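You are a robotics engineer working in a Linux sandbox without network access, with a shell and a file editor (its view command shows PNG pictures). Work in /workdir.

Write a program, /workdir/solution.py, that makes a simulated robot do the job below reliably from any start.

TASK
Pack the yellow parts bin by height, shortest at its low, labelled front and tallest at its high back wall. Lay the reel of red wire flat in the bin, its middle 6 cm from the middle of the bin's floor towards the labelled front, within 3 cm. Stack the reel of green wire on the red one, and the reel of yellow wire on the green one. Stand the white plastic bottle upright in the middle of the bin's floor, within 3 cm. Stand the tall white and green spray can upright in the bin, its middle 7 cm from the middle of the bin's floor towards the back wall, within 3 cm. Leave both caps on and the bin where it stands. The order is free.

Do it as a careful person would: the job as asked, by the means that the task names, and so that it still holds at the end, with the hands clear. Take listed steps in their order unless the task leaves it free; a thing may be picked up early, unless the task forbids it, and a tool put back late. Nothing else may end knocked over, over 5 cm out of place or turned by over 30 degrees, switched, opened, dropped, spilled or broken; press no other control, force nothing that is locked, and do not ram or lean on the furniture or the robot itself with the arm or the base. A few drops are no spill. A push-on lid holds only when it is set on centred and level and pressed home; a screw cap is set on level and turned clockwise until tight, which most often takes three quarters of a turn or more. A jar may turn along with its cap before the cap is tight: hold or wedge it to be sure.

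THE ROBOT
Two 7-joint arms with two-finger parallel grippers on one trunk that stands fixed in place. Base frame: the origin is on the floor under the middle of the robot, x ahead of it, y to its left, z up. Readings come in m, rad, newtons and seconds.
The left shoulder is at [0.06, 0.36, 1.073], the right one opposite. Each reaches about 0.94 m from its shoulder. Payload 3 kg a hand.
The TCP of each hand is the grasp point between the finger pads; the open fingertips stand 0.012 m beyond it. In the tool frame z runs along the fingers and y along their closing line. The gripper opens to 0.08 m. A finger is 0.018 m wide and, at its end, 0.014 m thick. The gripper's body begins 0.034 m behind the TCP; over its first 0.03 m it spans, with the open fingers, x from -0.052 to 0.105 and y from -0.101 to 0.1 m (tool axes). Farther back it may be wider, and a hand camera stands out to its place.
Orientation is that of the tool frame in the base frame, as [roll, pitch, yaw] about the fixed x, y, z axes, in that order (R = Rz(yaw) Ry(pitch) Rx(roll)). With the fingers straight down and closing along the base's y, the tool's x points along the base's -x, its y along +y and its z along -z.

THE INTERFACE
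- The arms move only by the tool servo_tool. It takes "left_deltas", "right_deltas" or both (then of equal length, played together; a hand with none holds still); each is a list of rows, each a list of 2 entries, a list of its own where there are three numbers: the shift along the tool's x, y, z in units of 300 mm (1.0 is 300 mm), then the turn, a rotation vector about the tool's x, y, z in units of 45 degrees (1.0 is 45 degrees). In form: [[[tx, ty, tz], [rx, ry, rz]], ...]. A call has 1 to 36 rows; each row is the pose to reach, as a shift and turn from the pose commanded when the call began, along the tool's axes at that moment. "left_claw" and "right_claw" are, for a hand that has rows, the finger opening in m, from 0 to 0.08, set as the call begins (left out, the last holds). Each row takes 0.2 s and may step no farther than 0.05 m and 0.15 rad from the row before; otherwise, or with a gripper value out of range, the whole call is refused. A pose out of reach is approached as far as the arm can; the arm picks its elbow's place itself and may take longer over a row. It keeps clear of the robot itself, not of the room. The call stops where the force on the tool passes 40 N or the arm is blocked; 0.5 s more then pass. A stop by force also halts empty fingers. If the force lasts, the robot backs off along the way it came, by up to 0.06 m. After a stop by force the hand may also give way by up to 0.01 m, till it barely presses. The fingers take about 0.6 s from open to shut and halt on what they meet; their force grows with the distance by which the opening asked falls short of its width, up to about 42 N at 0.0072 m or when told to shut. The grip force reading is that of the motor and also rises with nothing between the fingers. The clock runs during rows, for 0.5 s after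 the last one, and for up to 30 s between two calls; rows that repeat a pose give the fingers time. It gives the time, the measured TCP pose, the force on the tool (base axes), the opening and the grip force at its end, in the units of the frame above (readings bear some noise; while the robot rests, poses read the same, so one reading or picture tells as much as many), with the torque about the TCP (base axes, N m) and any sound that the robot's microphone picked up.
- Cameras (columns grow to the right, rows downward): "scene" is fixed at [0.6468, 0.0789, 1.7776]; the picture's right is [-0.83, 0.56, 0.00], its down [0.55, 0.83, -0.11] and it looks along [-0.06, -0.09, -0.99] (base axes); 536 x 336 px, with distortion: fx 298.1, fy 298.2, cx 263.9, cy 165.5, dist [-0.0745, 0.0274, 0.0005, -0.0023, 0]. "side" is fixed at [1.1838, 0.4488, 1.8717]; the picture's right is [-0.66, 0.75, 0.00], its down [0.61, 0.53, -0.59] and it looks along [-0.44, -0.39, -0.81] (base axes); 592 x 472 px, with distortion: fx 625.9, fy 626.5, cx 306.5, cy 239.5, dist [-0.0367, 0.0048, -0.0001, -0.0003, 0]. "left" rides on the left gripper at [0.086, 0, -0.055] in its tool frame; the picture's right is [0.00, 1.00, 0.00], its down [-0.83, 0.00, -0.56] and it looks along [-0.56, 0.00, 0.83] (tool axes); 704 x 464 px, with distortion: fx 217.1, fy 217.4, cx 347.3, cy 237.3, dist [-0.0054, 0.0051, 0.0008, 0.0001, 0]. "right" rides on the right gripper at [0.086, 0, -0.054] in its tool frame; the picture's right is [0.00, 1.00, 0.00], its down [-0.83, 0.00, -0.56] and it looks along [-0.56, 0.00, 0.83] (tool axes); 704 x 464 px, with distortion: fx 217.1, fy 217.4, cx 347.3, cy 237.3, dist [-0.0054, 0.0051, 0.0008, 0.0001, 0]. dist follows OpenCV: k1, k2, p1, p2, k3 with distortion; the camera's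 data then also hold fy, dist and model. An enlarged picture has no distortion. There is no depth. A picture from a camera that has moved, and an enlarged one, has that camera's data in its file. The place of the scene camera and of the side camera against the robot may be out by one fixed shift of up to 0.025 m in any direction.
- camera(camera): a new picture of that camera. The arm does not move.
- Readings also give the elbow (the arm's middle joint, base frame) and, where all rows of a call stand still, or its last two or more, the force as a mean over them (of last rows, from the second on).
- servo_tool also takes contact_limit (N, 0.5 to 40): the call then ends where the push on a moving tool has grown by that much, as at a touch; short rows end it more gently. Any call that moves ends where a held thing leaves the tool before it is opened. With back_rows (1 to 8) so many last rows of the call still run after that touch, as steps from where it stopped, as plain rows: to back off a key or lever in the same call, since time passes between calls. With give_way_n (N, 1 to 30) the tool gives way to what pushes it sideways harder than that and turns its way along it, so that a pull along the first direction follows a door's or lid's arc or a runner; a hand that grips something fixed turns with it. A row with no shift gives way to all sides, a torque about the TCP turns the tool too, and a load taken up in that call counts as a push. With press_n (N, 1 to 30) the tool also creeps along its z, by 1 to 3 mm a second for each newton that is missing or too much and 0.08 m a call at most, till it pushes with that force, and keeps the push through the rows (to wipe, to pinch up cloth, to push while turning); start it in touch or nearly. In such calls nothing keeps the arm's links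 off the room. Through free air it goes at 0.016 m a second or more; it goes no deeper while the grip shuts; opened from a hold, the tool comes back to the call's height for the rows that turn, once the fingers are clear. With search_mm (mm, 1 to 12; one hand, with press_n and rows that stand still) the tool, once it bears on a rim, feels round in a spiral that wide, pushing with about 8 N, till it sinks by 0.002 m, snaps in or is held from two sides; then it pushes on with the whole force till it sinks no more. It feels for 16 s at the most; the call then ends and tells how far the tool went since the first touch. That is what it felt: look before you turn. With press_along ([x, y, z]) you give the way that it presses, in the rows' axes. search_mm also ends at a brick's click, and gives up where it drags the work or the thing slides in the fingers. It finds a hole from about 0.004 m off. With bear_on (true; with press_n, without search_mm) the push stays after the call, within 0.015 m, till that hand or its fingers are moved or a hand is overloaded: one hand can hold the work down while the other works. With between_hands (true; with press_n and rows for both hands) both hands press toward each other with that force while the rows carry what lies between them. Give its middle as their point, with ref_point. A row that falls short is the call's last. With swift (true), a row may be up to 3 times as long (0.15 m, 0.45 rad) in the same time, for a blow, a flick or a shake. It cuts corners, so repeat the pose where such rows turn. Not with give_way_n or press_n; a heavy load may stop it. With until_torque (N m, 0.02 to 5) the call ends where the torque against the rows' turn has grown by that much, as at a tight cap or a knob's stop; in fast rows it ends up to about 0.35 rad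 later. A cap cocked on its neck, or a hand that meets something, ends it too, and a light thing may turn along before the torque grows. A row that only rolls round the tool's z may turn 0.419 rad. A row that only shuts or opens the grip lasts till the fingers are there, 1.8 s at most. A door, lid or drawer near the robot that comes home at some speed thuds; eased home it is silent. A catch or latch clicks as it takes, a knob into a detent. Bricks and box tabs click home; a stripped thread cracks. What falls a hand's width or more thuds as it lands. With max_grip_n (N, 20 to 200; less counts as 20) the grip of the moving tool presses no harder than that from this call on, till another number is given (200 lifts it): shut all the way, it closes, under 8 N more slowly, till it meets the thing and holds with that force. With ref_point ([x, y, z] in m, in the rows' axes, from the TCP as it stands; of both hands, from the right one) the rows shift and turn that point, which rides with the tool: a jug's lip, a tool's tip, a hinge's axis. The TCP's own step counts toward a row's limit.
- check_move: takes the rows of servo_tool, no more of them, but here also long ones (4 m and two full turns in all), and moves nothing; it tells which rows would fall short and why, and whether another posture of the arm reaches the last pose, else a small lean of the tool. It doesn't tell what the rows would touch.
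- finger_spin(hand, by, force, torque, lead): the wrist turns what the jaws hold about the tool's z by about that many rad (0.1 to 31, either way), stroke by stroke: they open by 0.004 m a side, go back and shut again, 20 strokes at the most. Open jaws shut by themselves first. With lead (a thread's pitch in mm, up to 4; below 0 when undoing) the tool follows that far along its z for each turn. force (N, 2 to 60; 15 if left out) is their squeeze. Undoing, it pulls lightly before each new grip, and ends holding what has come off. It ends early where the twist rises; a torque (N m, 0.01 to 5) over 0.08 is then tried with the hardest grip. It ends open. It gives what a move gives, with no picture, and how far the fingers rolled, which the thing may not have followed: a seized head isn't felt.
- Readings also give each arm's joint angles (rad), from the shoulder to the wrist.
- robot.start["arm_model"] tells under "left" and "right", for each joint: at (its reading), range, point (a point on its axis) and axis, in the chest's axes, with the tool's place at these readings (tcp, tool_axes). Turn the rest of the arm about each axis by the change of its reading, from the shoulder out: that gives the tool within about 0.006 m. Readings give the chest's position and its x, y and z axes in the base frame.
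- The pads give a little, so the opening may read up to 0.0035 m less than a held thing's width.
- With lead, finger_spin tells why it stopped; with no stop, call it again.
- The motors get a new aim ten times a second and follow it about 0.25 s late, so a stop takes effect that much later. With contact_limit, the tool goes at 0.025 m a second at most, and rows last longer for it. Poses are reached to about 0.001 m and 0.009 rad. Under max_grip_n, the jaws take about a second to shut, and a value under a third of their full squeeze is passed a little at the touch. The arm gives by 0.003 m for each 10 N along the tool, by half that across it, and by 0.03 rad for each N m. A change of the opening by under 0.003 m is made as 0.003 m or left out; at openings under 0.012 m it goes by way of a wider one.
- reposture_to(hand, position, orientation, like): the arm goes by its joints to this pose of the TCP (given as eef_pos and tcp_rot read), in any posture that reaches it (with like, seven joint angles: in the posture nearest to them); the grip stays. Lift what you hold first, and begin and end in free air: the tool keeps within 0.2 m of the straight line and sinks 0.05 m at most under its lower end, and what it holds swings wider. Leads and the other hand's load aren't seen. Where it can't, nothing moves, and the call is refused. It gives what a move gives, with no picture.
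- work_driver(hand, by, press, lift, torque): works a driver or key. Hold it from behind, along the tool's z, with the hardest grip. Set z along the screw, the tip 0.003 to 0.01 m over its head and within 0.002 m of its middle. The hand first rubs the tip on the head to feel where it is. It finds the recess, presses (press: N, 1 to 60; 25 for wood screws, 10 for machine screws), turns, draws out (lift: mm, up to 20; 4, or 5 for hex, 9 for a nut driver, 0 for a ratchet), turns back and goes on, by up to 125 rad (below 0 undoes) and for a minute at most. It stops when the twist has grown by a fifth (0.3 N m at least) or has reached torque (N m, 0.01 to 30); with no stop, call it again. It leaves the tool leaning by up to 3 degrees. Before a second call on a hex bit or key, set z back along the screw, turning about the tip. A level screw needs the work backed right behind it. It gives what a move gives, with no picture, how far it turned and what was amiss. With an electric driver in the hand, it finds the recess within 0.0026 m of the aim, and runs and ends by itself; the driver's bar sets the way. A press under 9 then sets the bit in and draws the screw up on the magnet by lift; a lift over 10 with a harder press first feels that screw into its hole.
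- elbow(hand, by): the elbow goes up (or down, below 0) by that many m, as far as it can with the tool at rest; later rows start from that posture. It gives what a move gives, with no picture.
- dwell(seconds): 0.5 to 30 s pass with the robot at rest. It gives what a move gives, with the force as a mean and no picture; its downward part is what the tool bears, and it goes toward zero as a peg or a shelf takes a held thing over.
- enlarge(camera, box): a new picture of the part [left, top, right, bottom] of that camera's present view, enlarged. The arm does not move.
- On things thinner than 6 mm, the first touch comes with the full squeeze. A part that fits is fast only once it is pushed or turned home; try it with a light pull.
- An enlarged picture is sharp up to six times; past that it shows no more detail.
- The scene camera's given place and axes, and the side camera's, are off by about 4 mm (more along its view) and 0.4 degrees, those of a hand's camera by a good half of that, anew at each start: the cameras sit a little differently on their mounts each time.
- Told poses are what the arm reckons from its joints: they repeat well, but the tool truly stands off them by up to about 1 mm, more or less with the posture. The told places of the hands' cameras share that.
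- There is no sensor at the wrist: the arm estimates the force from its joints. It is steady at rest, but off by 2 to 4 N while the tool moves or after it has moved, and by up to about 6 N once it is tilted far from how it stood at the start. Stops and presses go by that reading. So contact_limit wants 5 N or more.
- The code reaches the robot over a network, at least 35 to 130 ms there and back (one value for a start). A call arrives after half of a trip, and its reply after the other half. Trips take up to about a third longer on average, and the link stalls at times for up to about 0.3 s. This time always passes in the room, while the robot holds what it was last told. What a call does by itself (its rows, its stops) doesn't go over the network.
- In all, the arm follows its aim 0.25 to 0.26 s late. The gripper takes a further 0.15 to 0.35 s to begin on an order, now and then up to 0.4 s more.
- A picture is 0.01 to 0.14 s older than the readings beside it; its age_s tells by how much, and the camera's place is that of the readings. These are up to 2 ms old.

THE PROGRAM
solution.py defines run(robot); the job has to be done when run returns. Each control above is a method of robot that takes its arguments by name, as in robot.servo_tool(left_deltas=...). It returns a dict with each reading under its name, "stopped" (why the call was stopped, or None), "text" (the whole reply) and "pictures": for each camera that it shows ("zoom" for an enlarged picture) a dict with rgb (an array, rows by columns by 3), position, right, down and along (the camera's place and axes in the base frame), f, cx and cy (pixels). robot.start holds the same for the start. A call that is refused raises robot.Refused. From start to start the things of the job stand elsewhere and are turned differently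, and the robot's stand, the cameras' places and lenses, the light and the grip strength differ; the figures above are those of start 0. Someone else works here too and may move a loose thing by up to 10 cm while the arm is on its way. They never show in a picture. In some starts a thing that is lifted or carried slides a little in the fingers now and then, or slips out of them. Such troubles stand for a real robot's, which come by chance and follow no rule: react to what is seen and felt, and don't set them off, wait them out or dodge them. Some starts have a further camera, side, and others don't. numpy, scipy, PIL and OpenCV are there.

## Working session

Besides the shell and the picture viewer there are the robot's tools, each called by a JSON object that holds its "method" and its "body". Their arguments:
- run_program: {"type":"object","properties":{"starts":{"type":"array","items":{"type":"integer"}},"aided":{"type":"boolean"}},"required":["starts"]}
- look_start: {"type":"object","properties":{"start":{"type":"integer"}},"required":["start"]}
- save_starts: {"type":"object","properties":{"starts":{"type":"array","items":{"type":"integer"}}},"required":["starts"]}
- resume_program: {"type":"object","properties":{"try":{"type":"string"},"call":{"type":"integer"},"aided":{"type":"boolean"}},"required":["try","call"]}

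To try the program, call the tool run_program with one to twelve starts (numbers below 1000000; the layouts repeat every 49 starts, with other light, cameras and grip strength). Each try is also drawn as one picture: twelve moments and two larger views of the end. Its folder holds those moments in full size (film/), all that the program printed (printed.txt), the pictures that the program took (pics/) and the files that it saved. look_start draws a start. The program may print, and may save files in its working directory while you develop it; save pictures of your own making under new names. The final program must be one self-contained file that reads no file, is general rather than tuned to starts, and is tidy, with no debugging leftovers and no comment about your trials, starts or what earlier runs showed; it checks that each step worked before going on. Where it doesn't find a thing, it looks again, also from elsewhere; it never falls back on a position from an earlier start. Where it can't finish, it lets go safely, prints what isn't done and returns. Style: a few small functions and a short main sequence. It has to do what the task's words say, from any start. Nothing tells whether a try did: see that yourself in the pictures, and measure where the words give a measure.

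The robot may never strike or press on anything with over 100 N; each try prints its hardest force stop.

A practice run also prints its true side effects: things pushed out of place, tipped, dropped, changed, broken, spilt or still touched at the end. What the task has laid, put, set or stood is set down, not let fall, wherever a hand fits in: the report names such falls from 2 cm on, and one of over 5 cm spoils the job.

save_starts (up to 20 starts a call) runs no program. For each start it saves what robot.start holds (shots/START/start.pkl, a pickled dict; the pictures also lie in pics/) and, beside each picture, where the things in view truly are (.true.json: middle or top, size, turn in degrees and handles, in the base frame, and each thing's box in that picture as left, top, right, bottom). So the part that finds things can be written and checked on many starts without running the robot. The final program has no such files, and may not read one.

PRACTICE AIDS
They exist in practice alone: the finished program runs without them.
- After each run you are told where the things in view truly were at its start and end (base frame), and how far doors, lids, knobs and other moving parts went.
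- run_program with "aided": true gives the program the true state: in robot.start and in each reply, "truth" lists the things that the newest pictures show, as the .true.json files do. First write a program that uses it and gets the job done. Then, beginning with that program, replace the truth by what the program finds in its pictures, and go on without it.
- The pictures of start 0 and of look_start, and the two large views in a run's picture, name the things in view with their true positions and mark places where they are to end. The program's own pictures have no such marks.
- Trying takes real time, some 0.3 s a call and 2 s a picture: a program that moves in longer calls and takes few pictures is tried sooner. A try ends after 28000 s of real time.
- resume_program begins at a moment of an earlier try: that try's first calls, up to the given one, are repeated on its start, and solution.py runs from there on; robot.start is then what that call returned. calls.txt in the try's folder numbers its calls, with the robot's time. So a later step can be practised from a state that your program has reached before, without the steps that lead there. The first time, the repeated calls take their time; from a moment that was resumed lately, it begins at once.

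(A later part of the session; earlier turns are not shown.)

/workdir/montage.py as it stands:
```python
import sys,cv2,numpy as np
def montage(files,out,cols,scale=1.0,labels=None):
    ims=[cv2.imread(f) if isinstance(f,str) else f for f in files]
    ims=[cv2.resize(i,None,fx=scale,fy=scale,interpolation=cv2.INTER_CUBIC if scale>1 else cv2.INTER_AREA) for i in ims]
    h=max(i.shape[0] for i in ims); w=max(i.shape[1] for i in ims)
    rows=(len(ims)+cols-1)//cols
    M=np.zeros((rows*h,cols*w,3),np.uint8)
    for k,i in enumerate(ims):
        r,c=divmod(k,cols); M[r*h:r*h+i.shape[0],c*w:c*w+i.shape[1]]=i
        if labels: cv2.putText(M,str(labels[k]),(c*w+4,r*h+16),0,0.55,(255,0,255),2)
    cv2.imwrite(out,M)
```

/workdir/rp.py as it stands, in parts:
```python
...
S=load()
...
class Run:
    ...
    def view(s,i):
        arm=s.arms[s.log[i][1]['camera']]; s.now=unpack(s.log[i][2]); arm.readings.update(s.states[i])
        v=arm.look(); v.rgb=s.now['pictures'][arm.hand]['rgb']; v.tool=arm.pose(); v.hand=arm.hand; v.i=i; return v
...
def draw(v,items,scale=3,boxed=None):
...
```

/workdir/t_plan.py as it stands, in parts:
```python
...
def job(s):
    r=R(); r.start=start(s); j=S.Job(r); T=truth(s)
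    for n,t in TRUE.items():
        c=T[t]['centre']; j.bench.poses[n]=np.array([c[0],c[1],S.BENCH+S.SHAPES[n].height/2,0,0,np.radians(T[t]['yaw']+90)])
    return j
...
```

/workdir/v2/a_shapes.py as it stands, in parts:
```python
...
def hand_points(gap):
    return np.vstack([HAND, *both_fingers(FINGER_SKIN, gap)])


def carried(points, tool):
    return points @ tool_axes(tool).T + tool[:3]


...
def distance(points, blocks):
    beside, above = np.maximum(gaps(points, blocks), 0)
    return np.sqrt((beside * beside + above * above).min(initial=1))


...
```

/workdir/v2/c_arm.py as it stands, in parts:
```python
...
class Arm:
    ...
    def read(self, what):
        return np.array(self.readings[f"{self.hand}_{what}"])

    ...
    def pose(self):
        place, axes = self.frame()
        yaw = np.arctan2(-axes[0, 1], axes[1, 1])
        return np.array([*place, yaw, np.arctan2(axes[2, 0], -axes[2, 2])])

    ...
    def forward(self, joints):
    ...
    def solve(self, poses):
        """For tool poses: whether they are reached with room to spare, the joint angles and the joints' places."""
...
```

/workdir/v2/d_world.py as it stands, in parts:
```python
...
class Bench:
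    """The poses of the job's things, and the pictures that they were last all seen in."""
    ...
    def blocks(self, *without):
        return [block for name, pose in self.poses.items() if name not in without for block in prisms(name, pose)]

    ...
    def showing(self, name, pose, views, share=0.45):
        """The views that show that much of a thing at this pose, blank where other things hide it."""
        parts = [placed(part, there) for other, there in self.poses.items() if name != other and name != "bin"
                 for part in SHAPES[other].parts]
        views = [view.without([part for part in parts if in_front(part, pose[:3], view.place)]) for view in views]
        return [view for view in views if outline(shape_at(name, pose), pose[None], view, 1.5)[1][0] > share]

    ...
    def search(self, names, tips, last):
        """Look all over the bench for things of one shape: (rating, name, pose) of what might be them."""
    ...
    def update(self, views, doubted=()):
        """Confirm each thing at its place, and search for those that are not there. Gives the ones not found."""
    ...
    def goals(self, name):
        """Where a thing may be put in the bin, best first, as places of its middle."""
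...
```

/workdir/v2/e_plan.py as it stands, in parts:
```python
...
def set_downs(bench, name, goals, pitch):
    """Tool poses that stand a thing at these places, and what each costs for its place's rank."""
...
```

```bash
cd /workdir && python - <<'EOF'
from rp import *
R=Run('010_start52')
for i in [*range(235,243),*range(427,432),*range(449,455)]:
    st=R.states[i]
    print(i,R.log[i][0][:3],np.round(st['right_eef_pos'],3),np.round(st['right_tcp_rot'],2),st['right_finger_gap'],[(t['centre'],t['tilt']) for t in R.log[i][2]['truth'] if t['name'] in('can cap','activator can')],(st['stopped'] or '')[30:70])
EOF
grep -n " 23[0-9] t" -B1 runs/010_start52/trace.txt | grep PLAN | cut -c1-140; grep -E '^(PLAN|DONE|SURV)|LOOK False' runs/010_start51/trace.txt | cut -c1-150
```

```text
235 cam [ 0.799 -0.393  0.927] [-3.14 -0.37 -0.52] 0.0675 [([0.8, -0.395, 0.837], 0), ([0.8, -0.395, 0.92], 0)] 
236 ser [ 0.799 -0.393  0.927] [-3.14 -0.37 -0.52] 0.0521 [([0.8, -0.395, 0.838], 0), ([0.8, -0.395, 0.92], 0)] 
237 ser [ 0.72  -0.25   0.948] [ 3.14 -0.37 -0.26] 0.0495 [([0.74, -0.268, 0.84], 8), ([0.737, -0.257, 0.922], 8)] 
238 ser [ 0.72  -0.251  0.948] [-3.14 -0.37 -0.26] 0.0495 [([0.74, -0.269, 0.84], 8), ([0.737, -0.258, 0.922], 8)] 
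239 ser [ 0.72  -0.251  0.948] [-3.14 -0.37 -0.26] 0.0494 [([0.74, -0.269, 0.84], 7), ([0.737, -0.259, 0.922], 7)]  the force on the tool changed by as muc
240 ser [ 0.72  -0.251  0.948] [-3.14 -0.37 -0.26] 0.0584 [([0.743, -0.273, 0.839], 4), ([0.744, -0.267, 0.921], 4)] 
241 ser [ 0.72 -0.25  1.02] [-3.14 -0.37 -0.26] 0.0584 [([0.742, -0.278, 0.838], 0), ([0.742, -0.278, 0.92], 0)] 
242 cam [ 0.72 -0.25  1.02] [-3.14 -0.37 -0.26] 0.0584 [([0.742, -0.278, 0.837], 0), ([0.742, -0.278, 0.92], 0)] 
427 ser [ 0.644 -0.53   0.927] [3.14 0.   2.97] 0.068 [([0.642, -0.531, 0.837], 0), ([0.642, -0.531, 0.92], 0)] 
428 cam [ 0.644 -0.53   0.927] [3.14 0.   2.97] 0.068 [([0.642, -0.531, 0.837], 0), ([0.642, -0.531, 0.92], 0)] 
429 ser [ 0.645 -0.531  0.926] [ 3.14 -0.    2.97] 0.0519 [([0.642, -0.531, 0.837], 0), ([0.642, -0.531, 0.92], 0)] 
430 ser [ 0.8   -0.531  0.947] [-3.14  0.    3.05] 0.0231 [([0.759, -0.53, 0.837], 0), ([0.759, -0.53, 0.921], 0)]  the held thing left the tool; the comma
431 ser [ 0.799 -0.531  1.02 ] [-3.14  0.    3.05] 0.0 [([0.759, -0.53, 0.837], 0), ([0.759, -0.53, 0.921], 0)] 
449 cam [ 0.759 -0.529  0.926] [-3.14 -0.84 -1.4 ] 0.068 [([0.759, -0.53, 0.837], 0), ([0.759, -0.53, 0.921], 0)] 
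450 ser [ 0.759 -0.528  0.926] [ 3.14 -0.84 -1.4 ] 0.0518 [([0.759, -0.53, 0.837], 0), ([0.759, -0.531, 0.921], 0)] 
451 ser [ 0.659 -0.41   0.948] [-3.14 -0.83 -0.96] 0.0505 [([0.702, -0.457, 0.786], 90), ([0.662, -0.415, 0.942], 1)] 
452 ser [ 0.661 -0.411  0.947] [-3.14 -0.85 -0.96] 0.0505 [([0.702, -0.457, 0.786], 90), ([0.664, -0.416, 0.942], 0)] 
453 ser [ 0.659 -0.41   0.921] [ 3.14 -0.84 -0.96] 0.0505 [([0.702, -0.457, 0.786], 90), ([0.662, -0.415, 0.915], 0)] 
454 ser [ 0.659 -0.41   0.921] [ 3.14 -0.84 -0.96] 0.0595 [([0.711, -0.45, 0.786], 90)] 
235-PLAN bottle 2s -> ('can', 'right', [0.799, -0.391, 0.927, 2.618, 0.367], [0.72, -0.25, 0.927, 2.879, 0.37])
SURVEY 18s missing [] doubted ((),): red -2,-1 | gre 248,562 | yel -3,-0 | bot 1,-1 a-0 | can 1,-2 | bin -1,-1 a1
PLAN red reel 1s -> ('red reel', 'right', [0.688, -0.301, 0.785, 2.967, 0.367], [0.705, -0.072, 0.807, 1.378, 0.37])
DONE red reel True red -0,-1 true [0.705, -0.073, 0.776, 0.0, 269.0]
PLAN green reel 2s -> ('green reel', 'left', [0.938, 0.382, 0.785, 0.0, -0.576], [0.82, 0.49, 0.785, 0.156, -0.58])
  LOOK False gre 248,562
DONE green reel False gre 248,562 true [0.69, -0.18, 0.772, 0.0, 0.0]
SURVEY 10s missing [] doubted ((),): red -0,-1 | gre 243,556 | yel -3,-0 | bot 1,-1 a-0 | can 1,-2 | bin -1,-1 a1
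PLAN green reel 2s -> ('green reel', 'left', [0.933, 0.376, 0.785, 0.175, -0.576], [0.82, 0.49, 0.785, 0.156, -0.58])
  LOOK False gre 243,556
DONE green reel False gre 243,556 true [0.69, -0.18, 0.772, 0.0, 0.0]
SURVEY 9s missing [] doubted ((),): red -0,-1 | gre 339,177 | yel -3,-0 | bot 1,-1 a-0 | can 1,-2 | bin -1,-1 a1
PLAN green reel 4s -> ('bottle', 'right', [0.757, -0.252, 0.87, 3.142, 0.0], [0.68, -0.55, 0.87, 2.949, 0.0])
DONE bottle True bot -1,1 a-1 true [0.68, -0.549, 0.819, 0.0, -6.0]
PLAN green reel 4s -> ('yellow reel', 'left', [0.734, 0.265, 0.785, 6.109, -0.175], [0.8, 0.41, 0.785, -0.019, -0.17])
  LOOK False yel 0,-0
DONE yellow reel False yel 0,-0 true [0.797, 0.411, 0.772, 0.0, 192.0]
SURVEY 10s missing [] doubted ((),): red -0,-1 | gre -1,-3 | yel 0,-0 | bot -1,1 a-1 | can 1,-2 | bin -1,-1 a1
PLAN green reel 1s -> ('green reel', 'right', [0.689, -0.183, 0.785, 1.396, -0.175], [0.705, -0.079, 0.813, 1.552, -0.17])
  LOOK False gre 0,0
DONE green reel False gre 0,0 true [0.69, -0.18, 0.772, 0.0, 0.0]
SURVEY 1s missing [] doubted ((),): red -0,-1 | gre 0,0 | yel 0,-0 | bot -1,1 a-1 | can 1,-2 | bin -1,-1 a1
PLAN green reel 2s -> ('green reel', 'right', [0.69, -0.18, 0.785, 1.571, -0.576], [0.82, -0.27, 0.785, 6.09, -0.58])
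  LOOK False gre 0,1
DONE green reel False gre 0,1 true [0.69, -0.18, 0.772, 0.0, 0.0]
SURVEY 1s missing [] doubted ((),): red -0,-1 | gre 0,1 | yel 0,-0 | bot -1,1 a-1 | can 1,-2 | bin -1,-1 a1
PLAN green reel 3s -> ('green reel', 'right', [0.69, -0.179, 0.785, 1.047, -0.576], [0.82, -0.27, 0.785, 6.09, -0.58])
DONE green reel True gre 1,-1 true [0.819, -0.27, 0.772, 0.0, -71.0]
PLAN green reel 1s -> ('green reel', 'right', [0.82, -0.271, 0.785, 2.793, 0.367], [0.71, -0.074, 0.813, 1.552, 0.37])
DONE green reel True gre -1,-1 true [0.709, -0.075, 0.8, 0.0, 217.0]
PLAN yellow reel 1s -> ('yellow reel', 'left', [0.797, 0.411, 0.785, 1.396, 0.367], [0.708, -0.076, 0.837, 1.378, 0.37])
DONE yellow reel True yel -2,-1 true [0.708, -0.075, 0.824, 0.0, 192.0]
PLAN bottle 1s -> ('bottle', 'right', [0.679, -0.548, 0.87, 2.618, 0.576], [0.765, -0.06, 0.874, 2.774, 0.58])
DONE bottle True bot -2,2 a-2 true [0.767, -0.061, 0.823, 0.0, 2.0]
PLAN can 1s -> ('can', 'right', [0.748, -0.408, 0.927, 5.585, -0.576], [0.828, -0.061, 0.931, 5.741, -0.58])
DONE can True can 4,-2 true [0.827, -0.062, 0.856, 0.0, 118.0]
SURVEY 1s missing [] doubted ((),): red -0,-1 | gre -2,-1 | yel -2,-1 | bot -2,2 a-2 | can 4,-2 | bin -1,-1 a1
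```

```bash
cd /workdir && cat > t16.py <<'EOF'
from t_plan import *
for s in (8,37):
    j=job(s); b=j.bench; arm=j.arms[0]; print(arm.limits.round(2).tolist())
    for p in (.37,.45):
        puts,c=S.set_downs(b,'red reel',b.goals('red reel'),p); blocks=b.blocks('red reel')
        room=np.array([S.distance(S.carried(S.hand_points(.062),q),blocks) for q in puts]); k=room>0
        ok,J,_=arm.solve(puts[k]); err=np.linalg.norm(arm.forward(J)[0]-puts[k,:3],axis=1)
        for q,r,o,jj,e in zip(puts[k],room[k],ok,J,err): print(s,q.round(3),round(r,4),o,jj.round(2),round(e,4))
EOF
python t16.py; python - <<'EOF'
from rp import *
import glob
# own IK against the arm's real joints
D=[]
for d in sorted(glob.glob('runs/010*')):
    R=Run(d[5:])
    for i,(c,kw,r) in enumerate(R.log):
        if c!='servo_tool' or i%2: continue
        h='left' if 'left_deltas' in kw else 'right'; a=R.arms[h]; a.readings.update(R.states[i]); ok,J,_=a.solve(a.pose()[None]); D.append((*(J[0]-a.read('joint angles')),a.read('joint angles')[6]))
D=np.array(D); print(np.percentile(D,[0,1,10,50,90,99,100],axis=0).round(2))
R=Run('010_start51'); vs=[R.view(i) for i in R.looks[:4]]; w=R.worlds[8]; b=S.Bench({n:w[n] for n in('bin','can','bottle')}); b.views=vs
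for r,n,p in sorted(b.search(S.REELS,[0],{}),key=lambda x:-x[0])[:14]: print(round(r,2),n,p[:3].round(3))
g=w['green reel']; print(len(b.showing('green reel',g,vs)))
montage([draw(v,[('green reel',g,None)],4,250) for v in vs]+[draw(v,[('green reel',np.array([.938,.382,.772,0,0,0]),(0,255,0))],4,250) for v in vs],'pics/m.png',4)
EOF
```

```text
[[-2.86, 2.86], [-1.73, 1.73], [-2.86, 2.86], [0.1, 3.04], [-2.86, 2.86], [-0.58, 3.12], [-3.65, 2.08]]
8 [0.709 0.114 0.807 4.538 0.37 ] 0.0001 False [ 0.04  1.32  0.92  1.15 -0.82  0.79 -3.57] 0.0001
8 [0.709 0.114 0.807 4.712 0.37 ] 0.0009 False [0.49 1.09 0.15 1.12 0.27 0.76 1.94] 0.0
8 [0.709 0.114 0.807 4.887 0.37 ] 0.0037 True [0.48 1.13 0.16 1.02 0.26 0.87 1.78] 0.0
8 [0.709 0.086 0.807 1.396 0.37 ] 0.0037 False [ 0.68  1.5  -0.08  0.7  -0.17  1.72 -0.74] 0.2423
8 [0.709 0.086 0.807 1.571 0.37 ] 0.0009 False [ 0.7   1.35 -0.08  0.7  -0.21  1.55 -0.87] 0.1094
8 [0.709 0.086 0.807 1.745 0.37 ] 0.0001 False [ 0.7   1.35 -0.07  0.7  -0.26  1.47 -1.01] 0.097
[[-2.86, 2.86], [-1.73, 1.73], [-2.86, 2.86], [0.1, 3.04], [-2.86, 2.86], [-0.58, 3.12], [-3.65, 2.08]]
37 [0.705 0.123 0.807 4.049 0.37 ] 0.0001 False [ 0.57  1.02  0.09  1.29  0.07  0.48 -3.5 ] 0.0
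37 [0.705 0.123 0.807 4.224 0.37 ] 0.0009 False [ 0.39  1.06  0.33  1.27 -0.17  0.53 -3.57] 0.0
37 [0.705 0.123 0.807 4.398 0.37 ] 0.0037 False [ 0.18  1.18  0.65  1.21 -0.53  0.64 -3.57] 0.0
37 [0.691 0.099 0.807 0.908 0.37 ] 0.0037 False [ 0.66  1.5  -0.03  0.7  -0.06  1.88 -0.27] 0.2609
37 [0.691 0.099 0.807 1.082 0.37 ] 0.0009 False [ 0.68  1.5  -0.06  0.7  -0.09  1.83 -0.43] 0.2525
37 [0.691 0.099 0.807 1.257 0.37 ] 0.0001 False [ 0.7   1.44 -0.09  0.7  -0.12  1.74 -0.58] 0.2024
[[-2.78 -0.26 -1.48 -0.15 -1.11 -0.82 -1.9  -3.19]
 [-2.71 -0.18 -0.82 -0.04 -0.77 -0.73 -1.07 -3.11]
 [-2.34 -0.07 -0.34 -0.01 -0.42 -0.32 -0.45 -2.09]
 [-0.22 -0.    0.2   0.01  0.04 -0.02 -0.03 -0.28]
 [ 0.27  1.54  1.95  0.06  0.91  0.01  0.27  0.73]
 [ 0.64  2.38  2.39  0.12  1.68  0.15  0.56  1.75]
 [ 1.39  2.6   2.93  0.21  2.39  0.5   0.66  1.85]]
1.2 red reel [ 0.688 -0.301  0.772]
1.13 yellow reel [0.734 0.265 0.772]
1.12 yellow reel [0.734 0.264 0.772]
0.87 red reel [0.734 0.265 0.772]
0.87 green reel [0.734 0.265 0.772]
0.86 red reel [0.734 0.264 0.772]
0.86 green reel [0.734 0.264 0.772]
0.83 green reel [ 0.688 -0.301  0.772]
0.83 yellow reel [ 0.688 -0.301  0.772]
0.62 green reel [0.938 0.382 0.772]
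0.61 green reel [0.939 0.386 0.772]
0.6 green reel [0.94  0.386 0.772]
0.46 green reel [0.945 0.394 0.772]
0.38 yellow reel [ 0.975 -0.55   0.772]
2
```

View /workdir/pics/m.png

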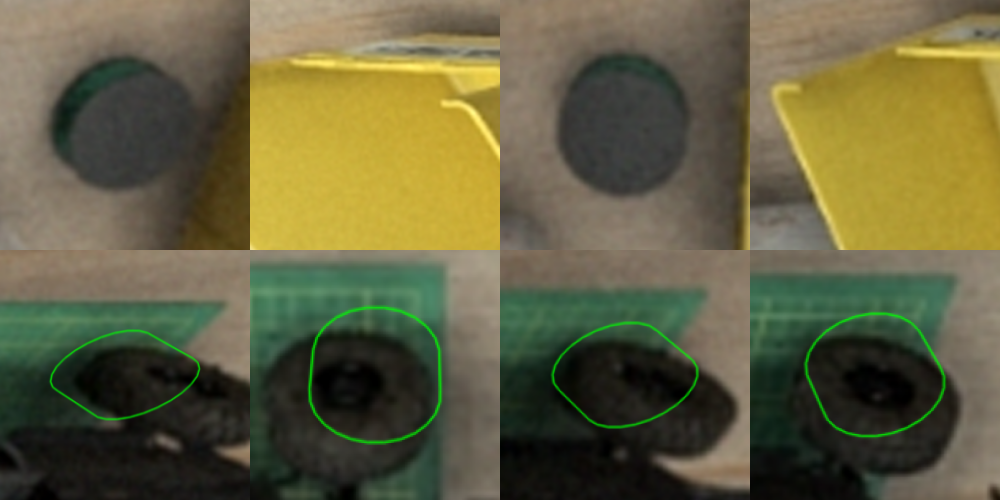

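```bash
cd /workdir && python t14.py 010_start49 010_start51 010_start53 010_start54 010_start57 010_start58 > dev/p0.txt & cd /workdir; python - <<'EOF'
from rp import *
import glob
# the elbow, real against own IK
D=[]
for d in sorted(glob.glob('runs/010*')):
    R=Run(d[5:]); E=[]
    for i,(c,kw,r) in enumerate(R.log):
        if c!='servo_tool': continue
        h='left' if 'left_deltas' in kw else 'right'; a=R.arms[h]; a.readings.update(R.states[i]); p=a.pose()
        if p[2]>.95: continue
        ok,J,P=a.solve(p[None]); e=a.read('elbow'); E.append((np.linalg.norm(P[0,3]-e),e[2],P[0,3,2]))
    E=np.array(E); print(d,'elbow off',np.percentile(E[:,0],[50,90,100]).round(2),'min z',E[:,1].min().round(2),E[:,2].min().round(2))
EOF
wait; cat dev/p0.txt
```

```text
runs/010_start49 elbow off [0.01 0.02 0.03] min z 1.16 1.16
runs/010_start51 elbow off [0.07 0.14 0.23] min z 1.14 1.15
runs/010_start52 elbow off [0.09 0.26 0.33] min z 1.09 1.14
runs/010_start53 elbow off [0.02 0.06 0.08] min z 1.18 1.2
runs/010_start54 elbow off [0.02 0.03 0.03] min z 1.16 1.16
runs/010_start57 elbow off [0.08 0.11 0.15] min z 1.07 1.07
runs/010_start58 elbow off [0.05 0.06 0.06] min z 1.18 1.2
runs/010_start86 elbow off [0.06 0.19 0.25] min z 1.04 1.04
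reel target there 93 rating [0.31 0.41 0.7  0.83 0.89] slide [ 3.  7. 11.] err [2. 4. 6.]
reel target moved 85 rating [-0.03 -0.    0.05  0.56  0.83] slide [ 8. 27. 33.] err [ 57.  99. 116.]
reel other there 25 rating [0.58 0.6  0.78 0.9  0.91] slide [3. 7. 7.] err [2. 5. 5.]
reel other moved 23 rating [-0.04 -0.03  0.18  0.62  0.8 ] slide [23. 35. 39.] err [ 37.  93. 102.]
bottle target there 28 rating [0.32 0.34 0.52 0.68 0.7 ] slide [3. 7. 7.] err [1. 4. 4.]
bottle target moved 26 rating [-0.    0.01  0.1   0.32  0.38] slide [ 8. 19. 21.] err [ 66.  99. 104.]
bottle other there 20 rating [0.46 0.46 0.56 0.67 0.69] slide [ 4.  9. 10.] err [3. 5. 5.]
bottle other moved 17 rating [0.01 0.03 0.21 0.56 0.61] slide [15. 29. 34.] err [ 45.  95. 102.]
can target there 24 rating [0.29 0.3  0.58 0.89 0.91] slide [3. 7. 8.] err [1. 4. 5.]
can target moved 24 rating [-0.    0.01  0.15  0.42  0.59] slide [10. 25. 28.] err [50. 96. 97.]
can other there 16 rating [0.54 0.54 0.7  0.83 0.85] slide [5. 9. 9.] err [ 3.  9. 10.]
can other moved 13 rating [0.01 0.02 0.21 0.64 0.67] slide [ 8. 27. 29.] err [75. 90. 94.]
7
```

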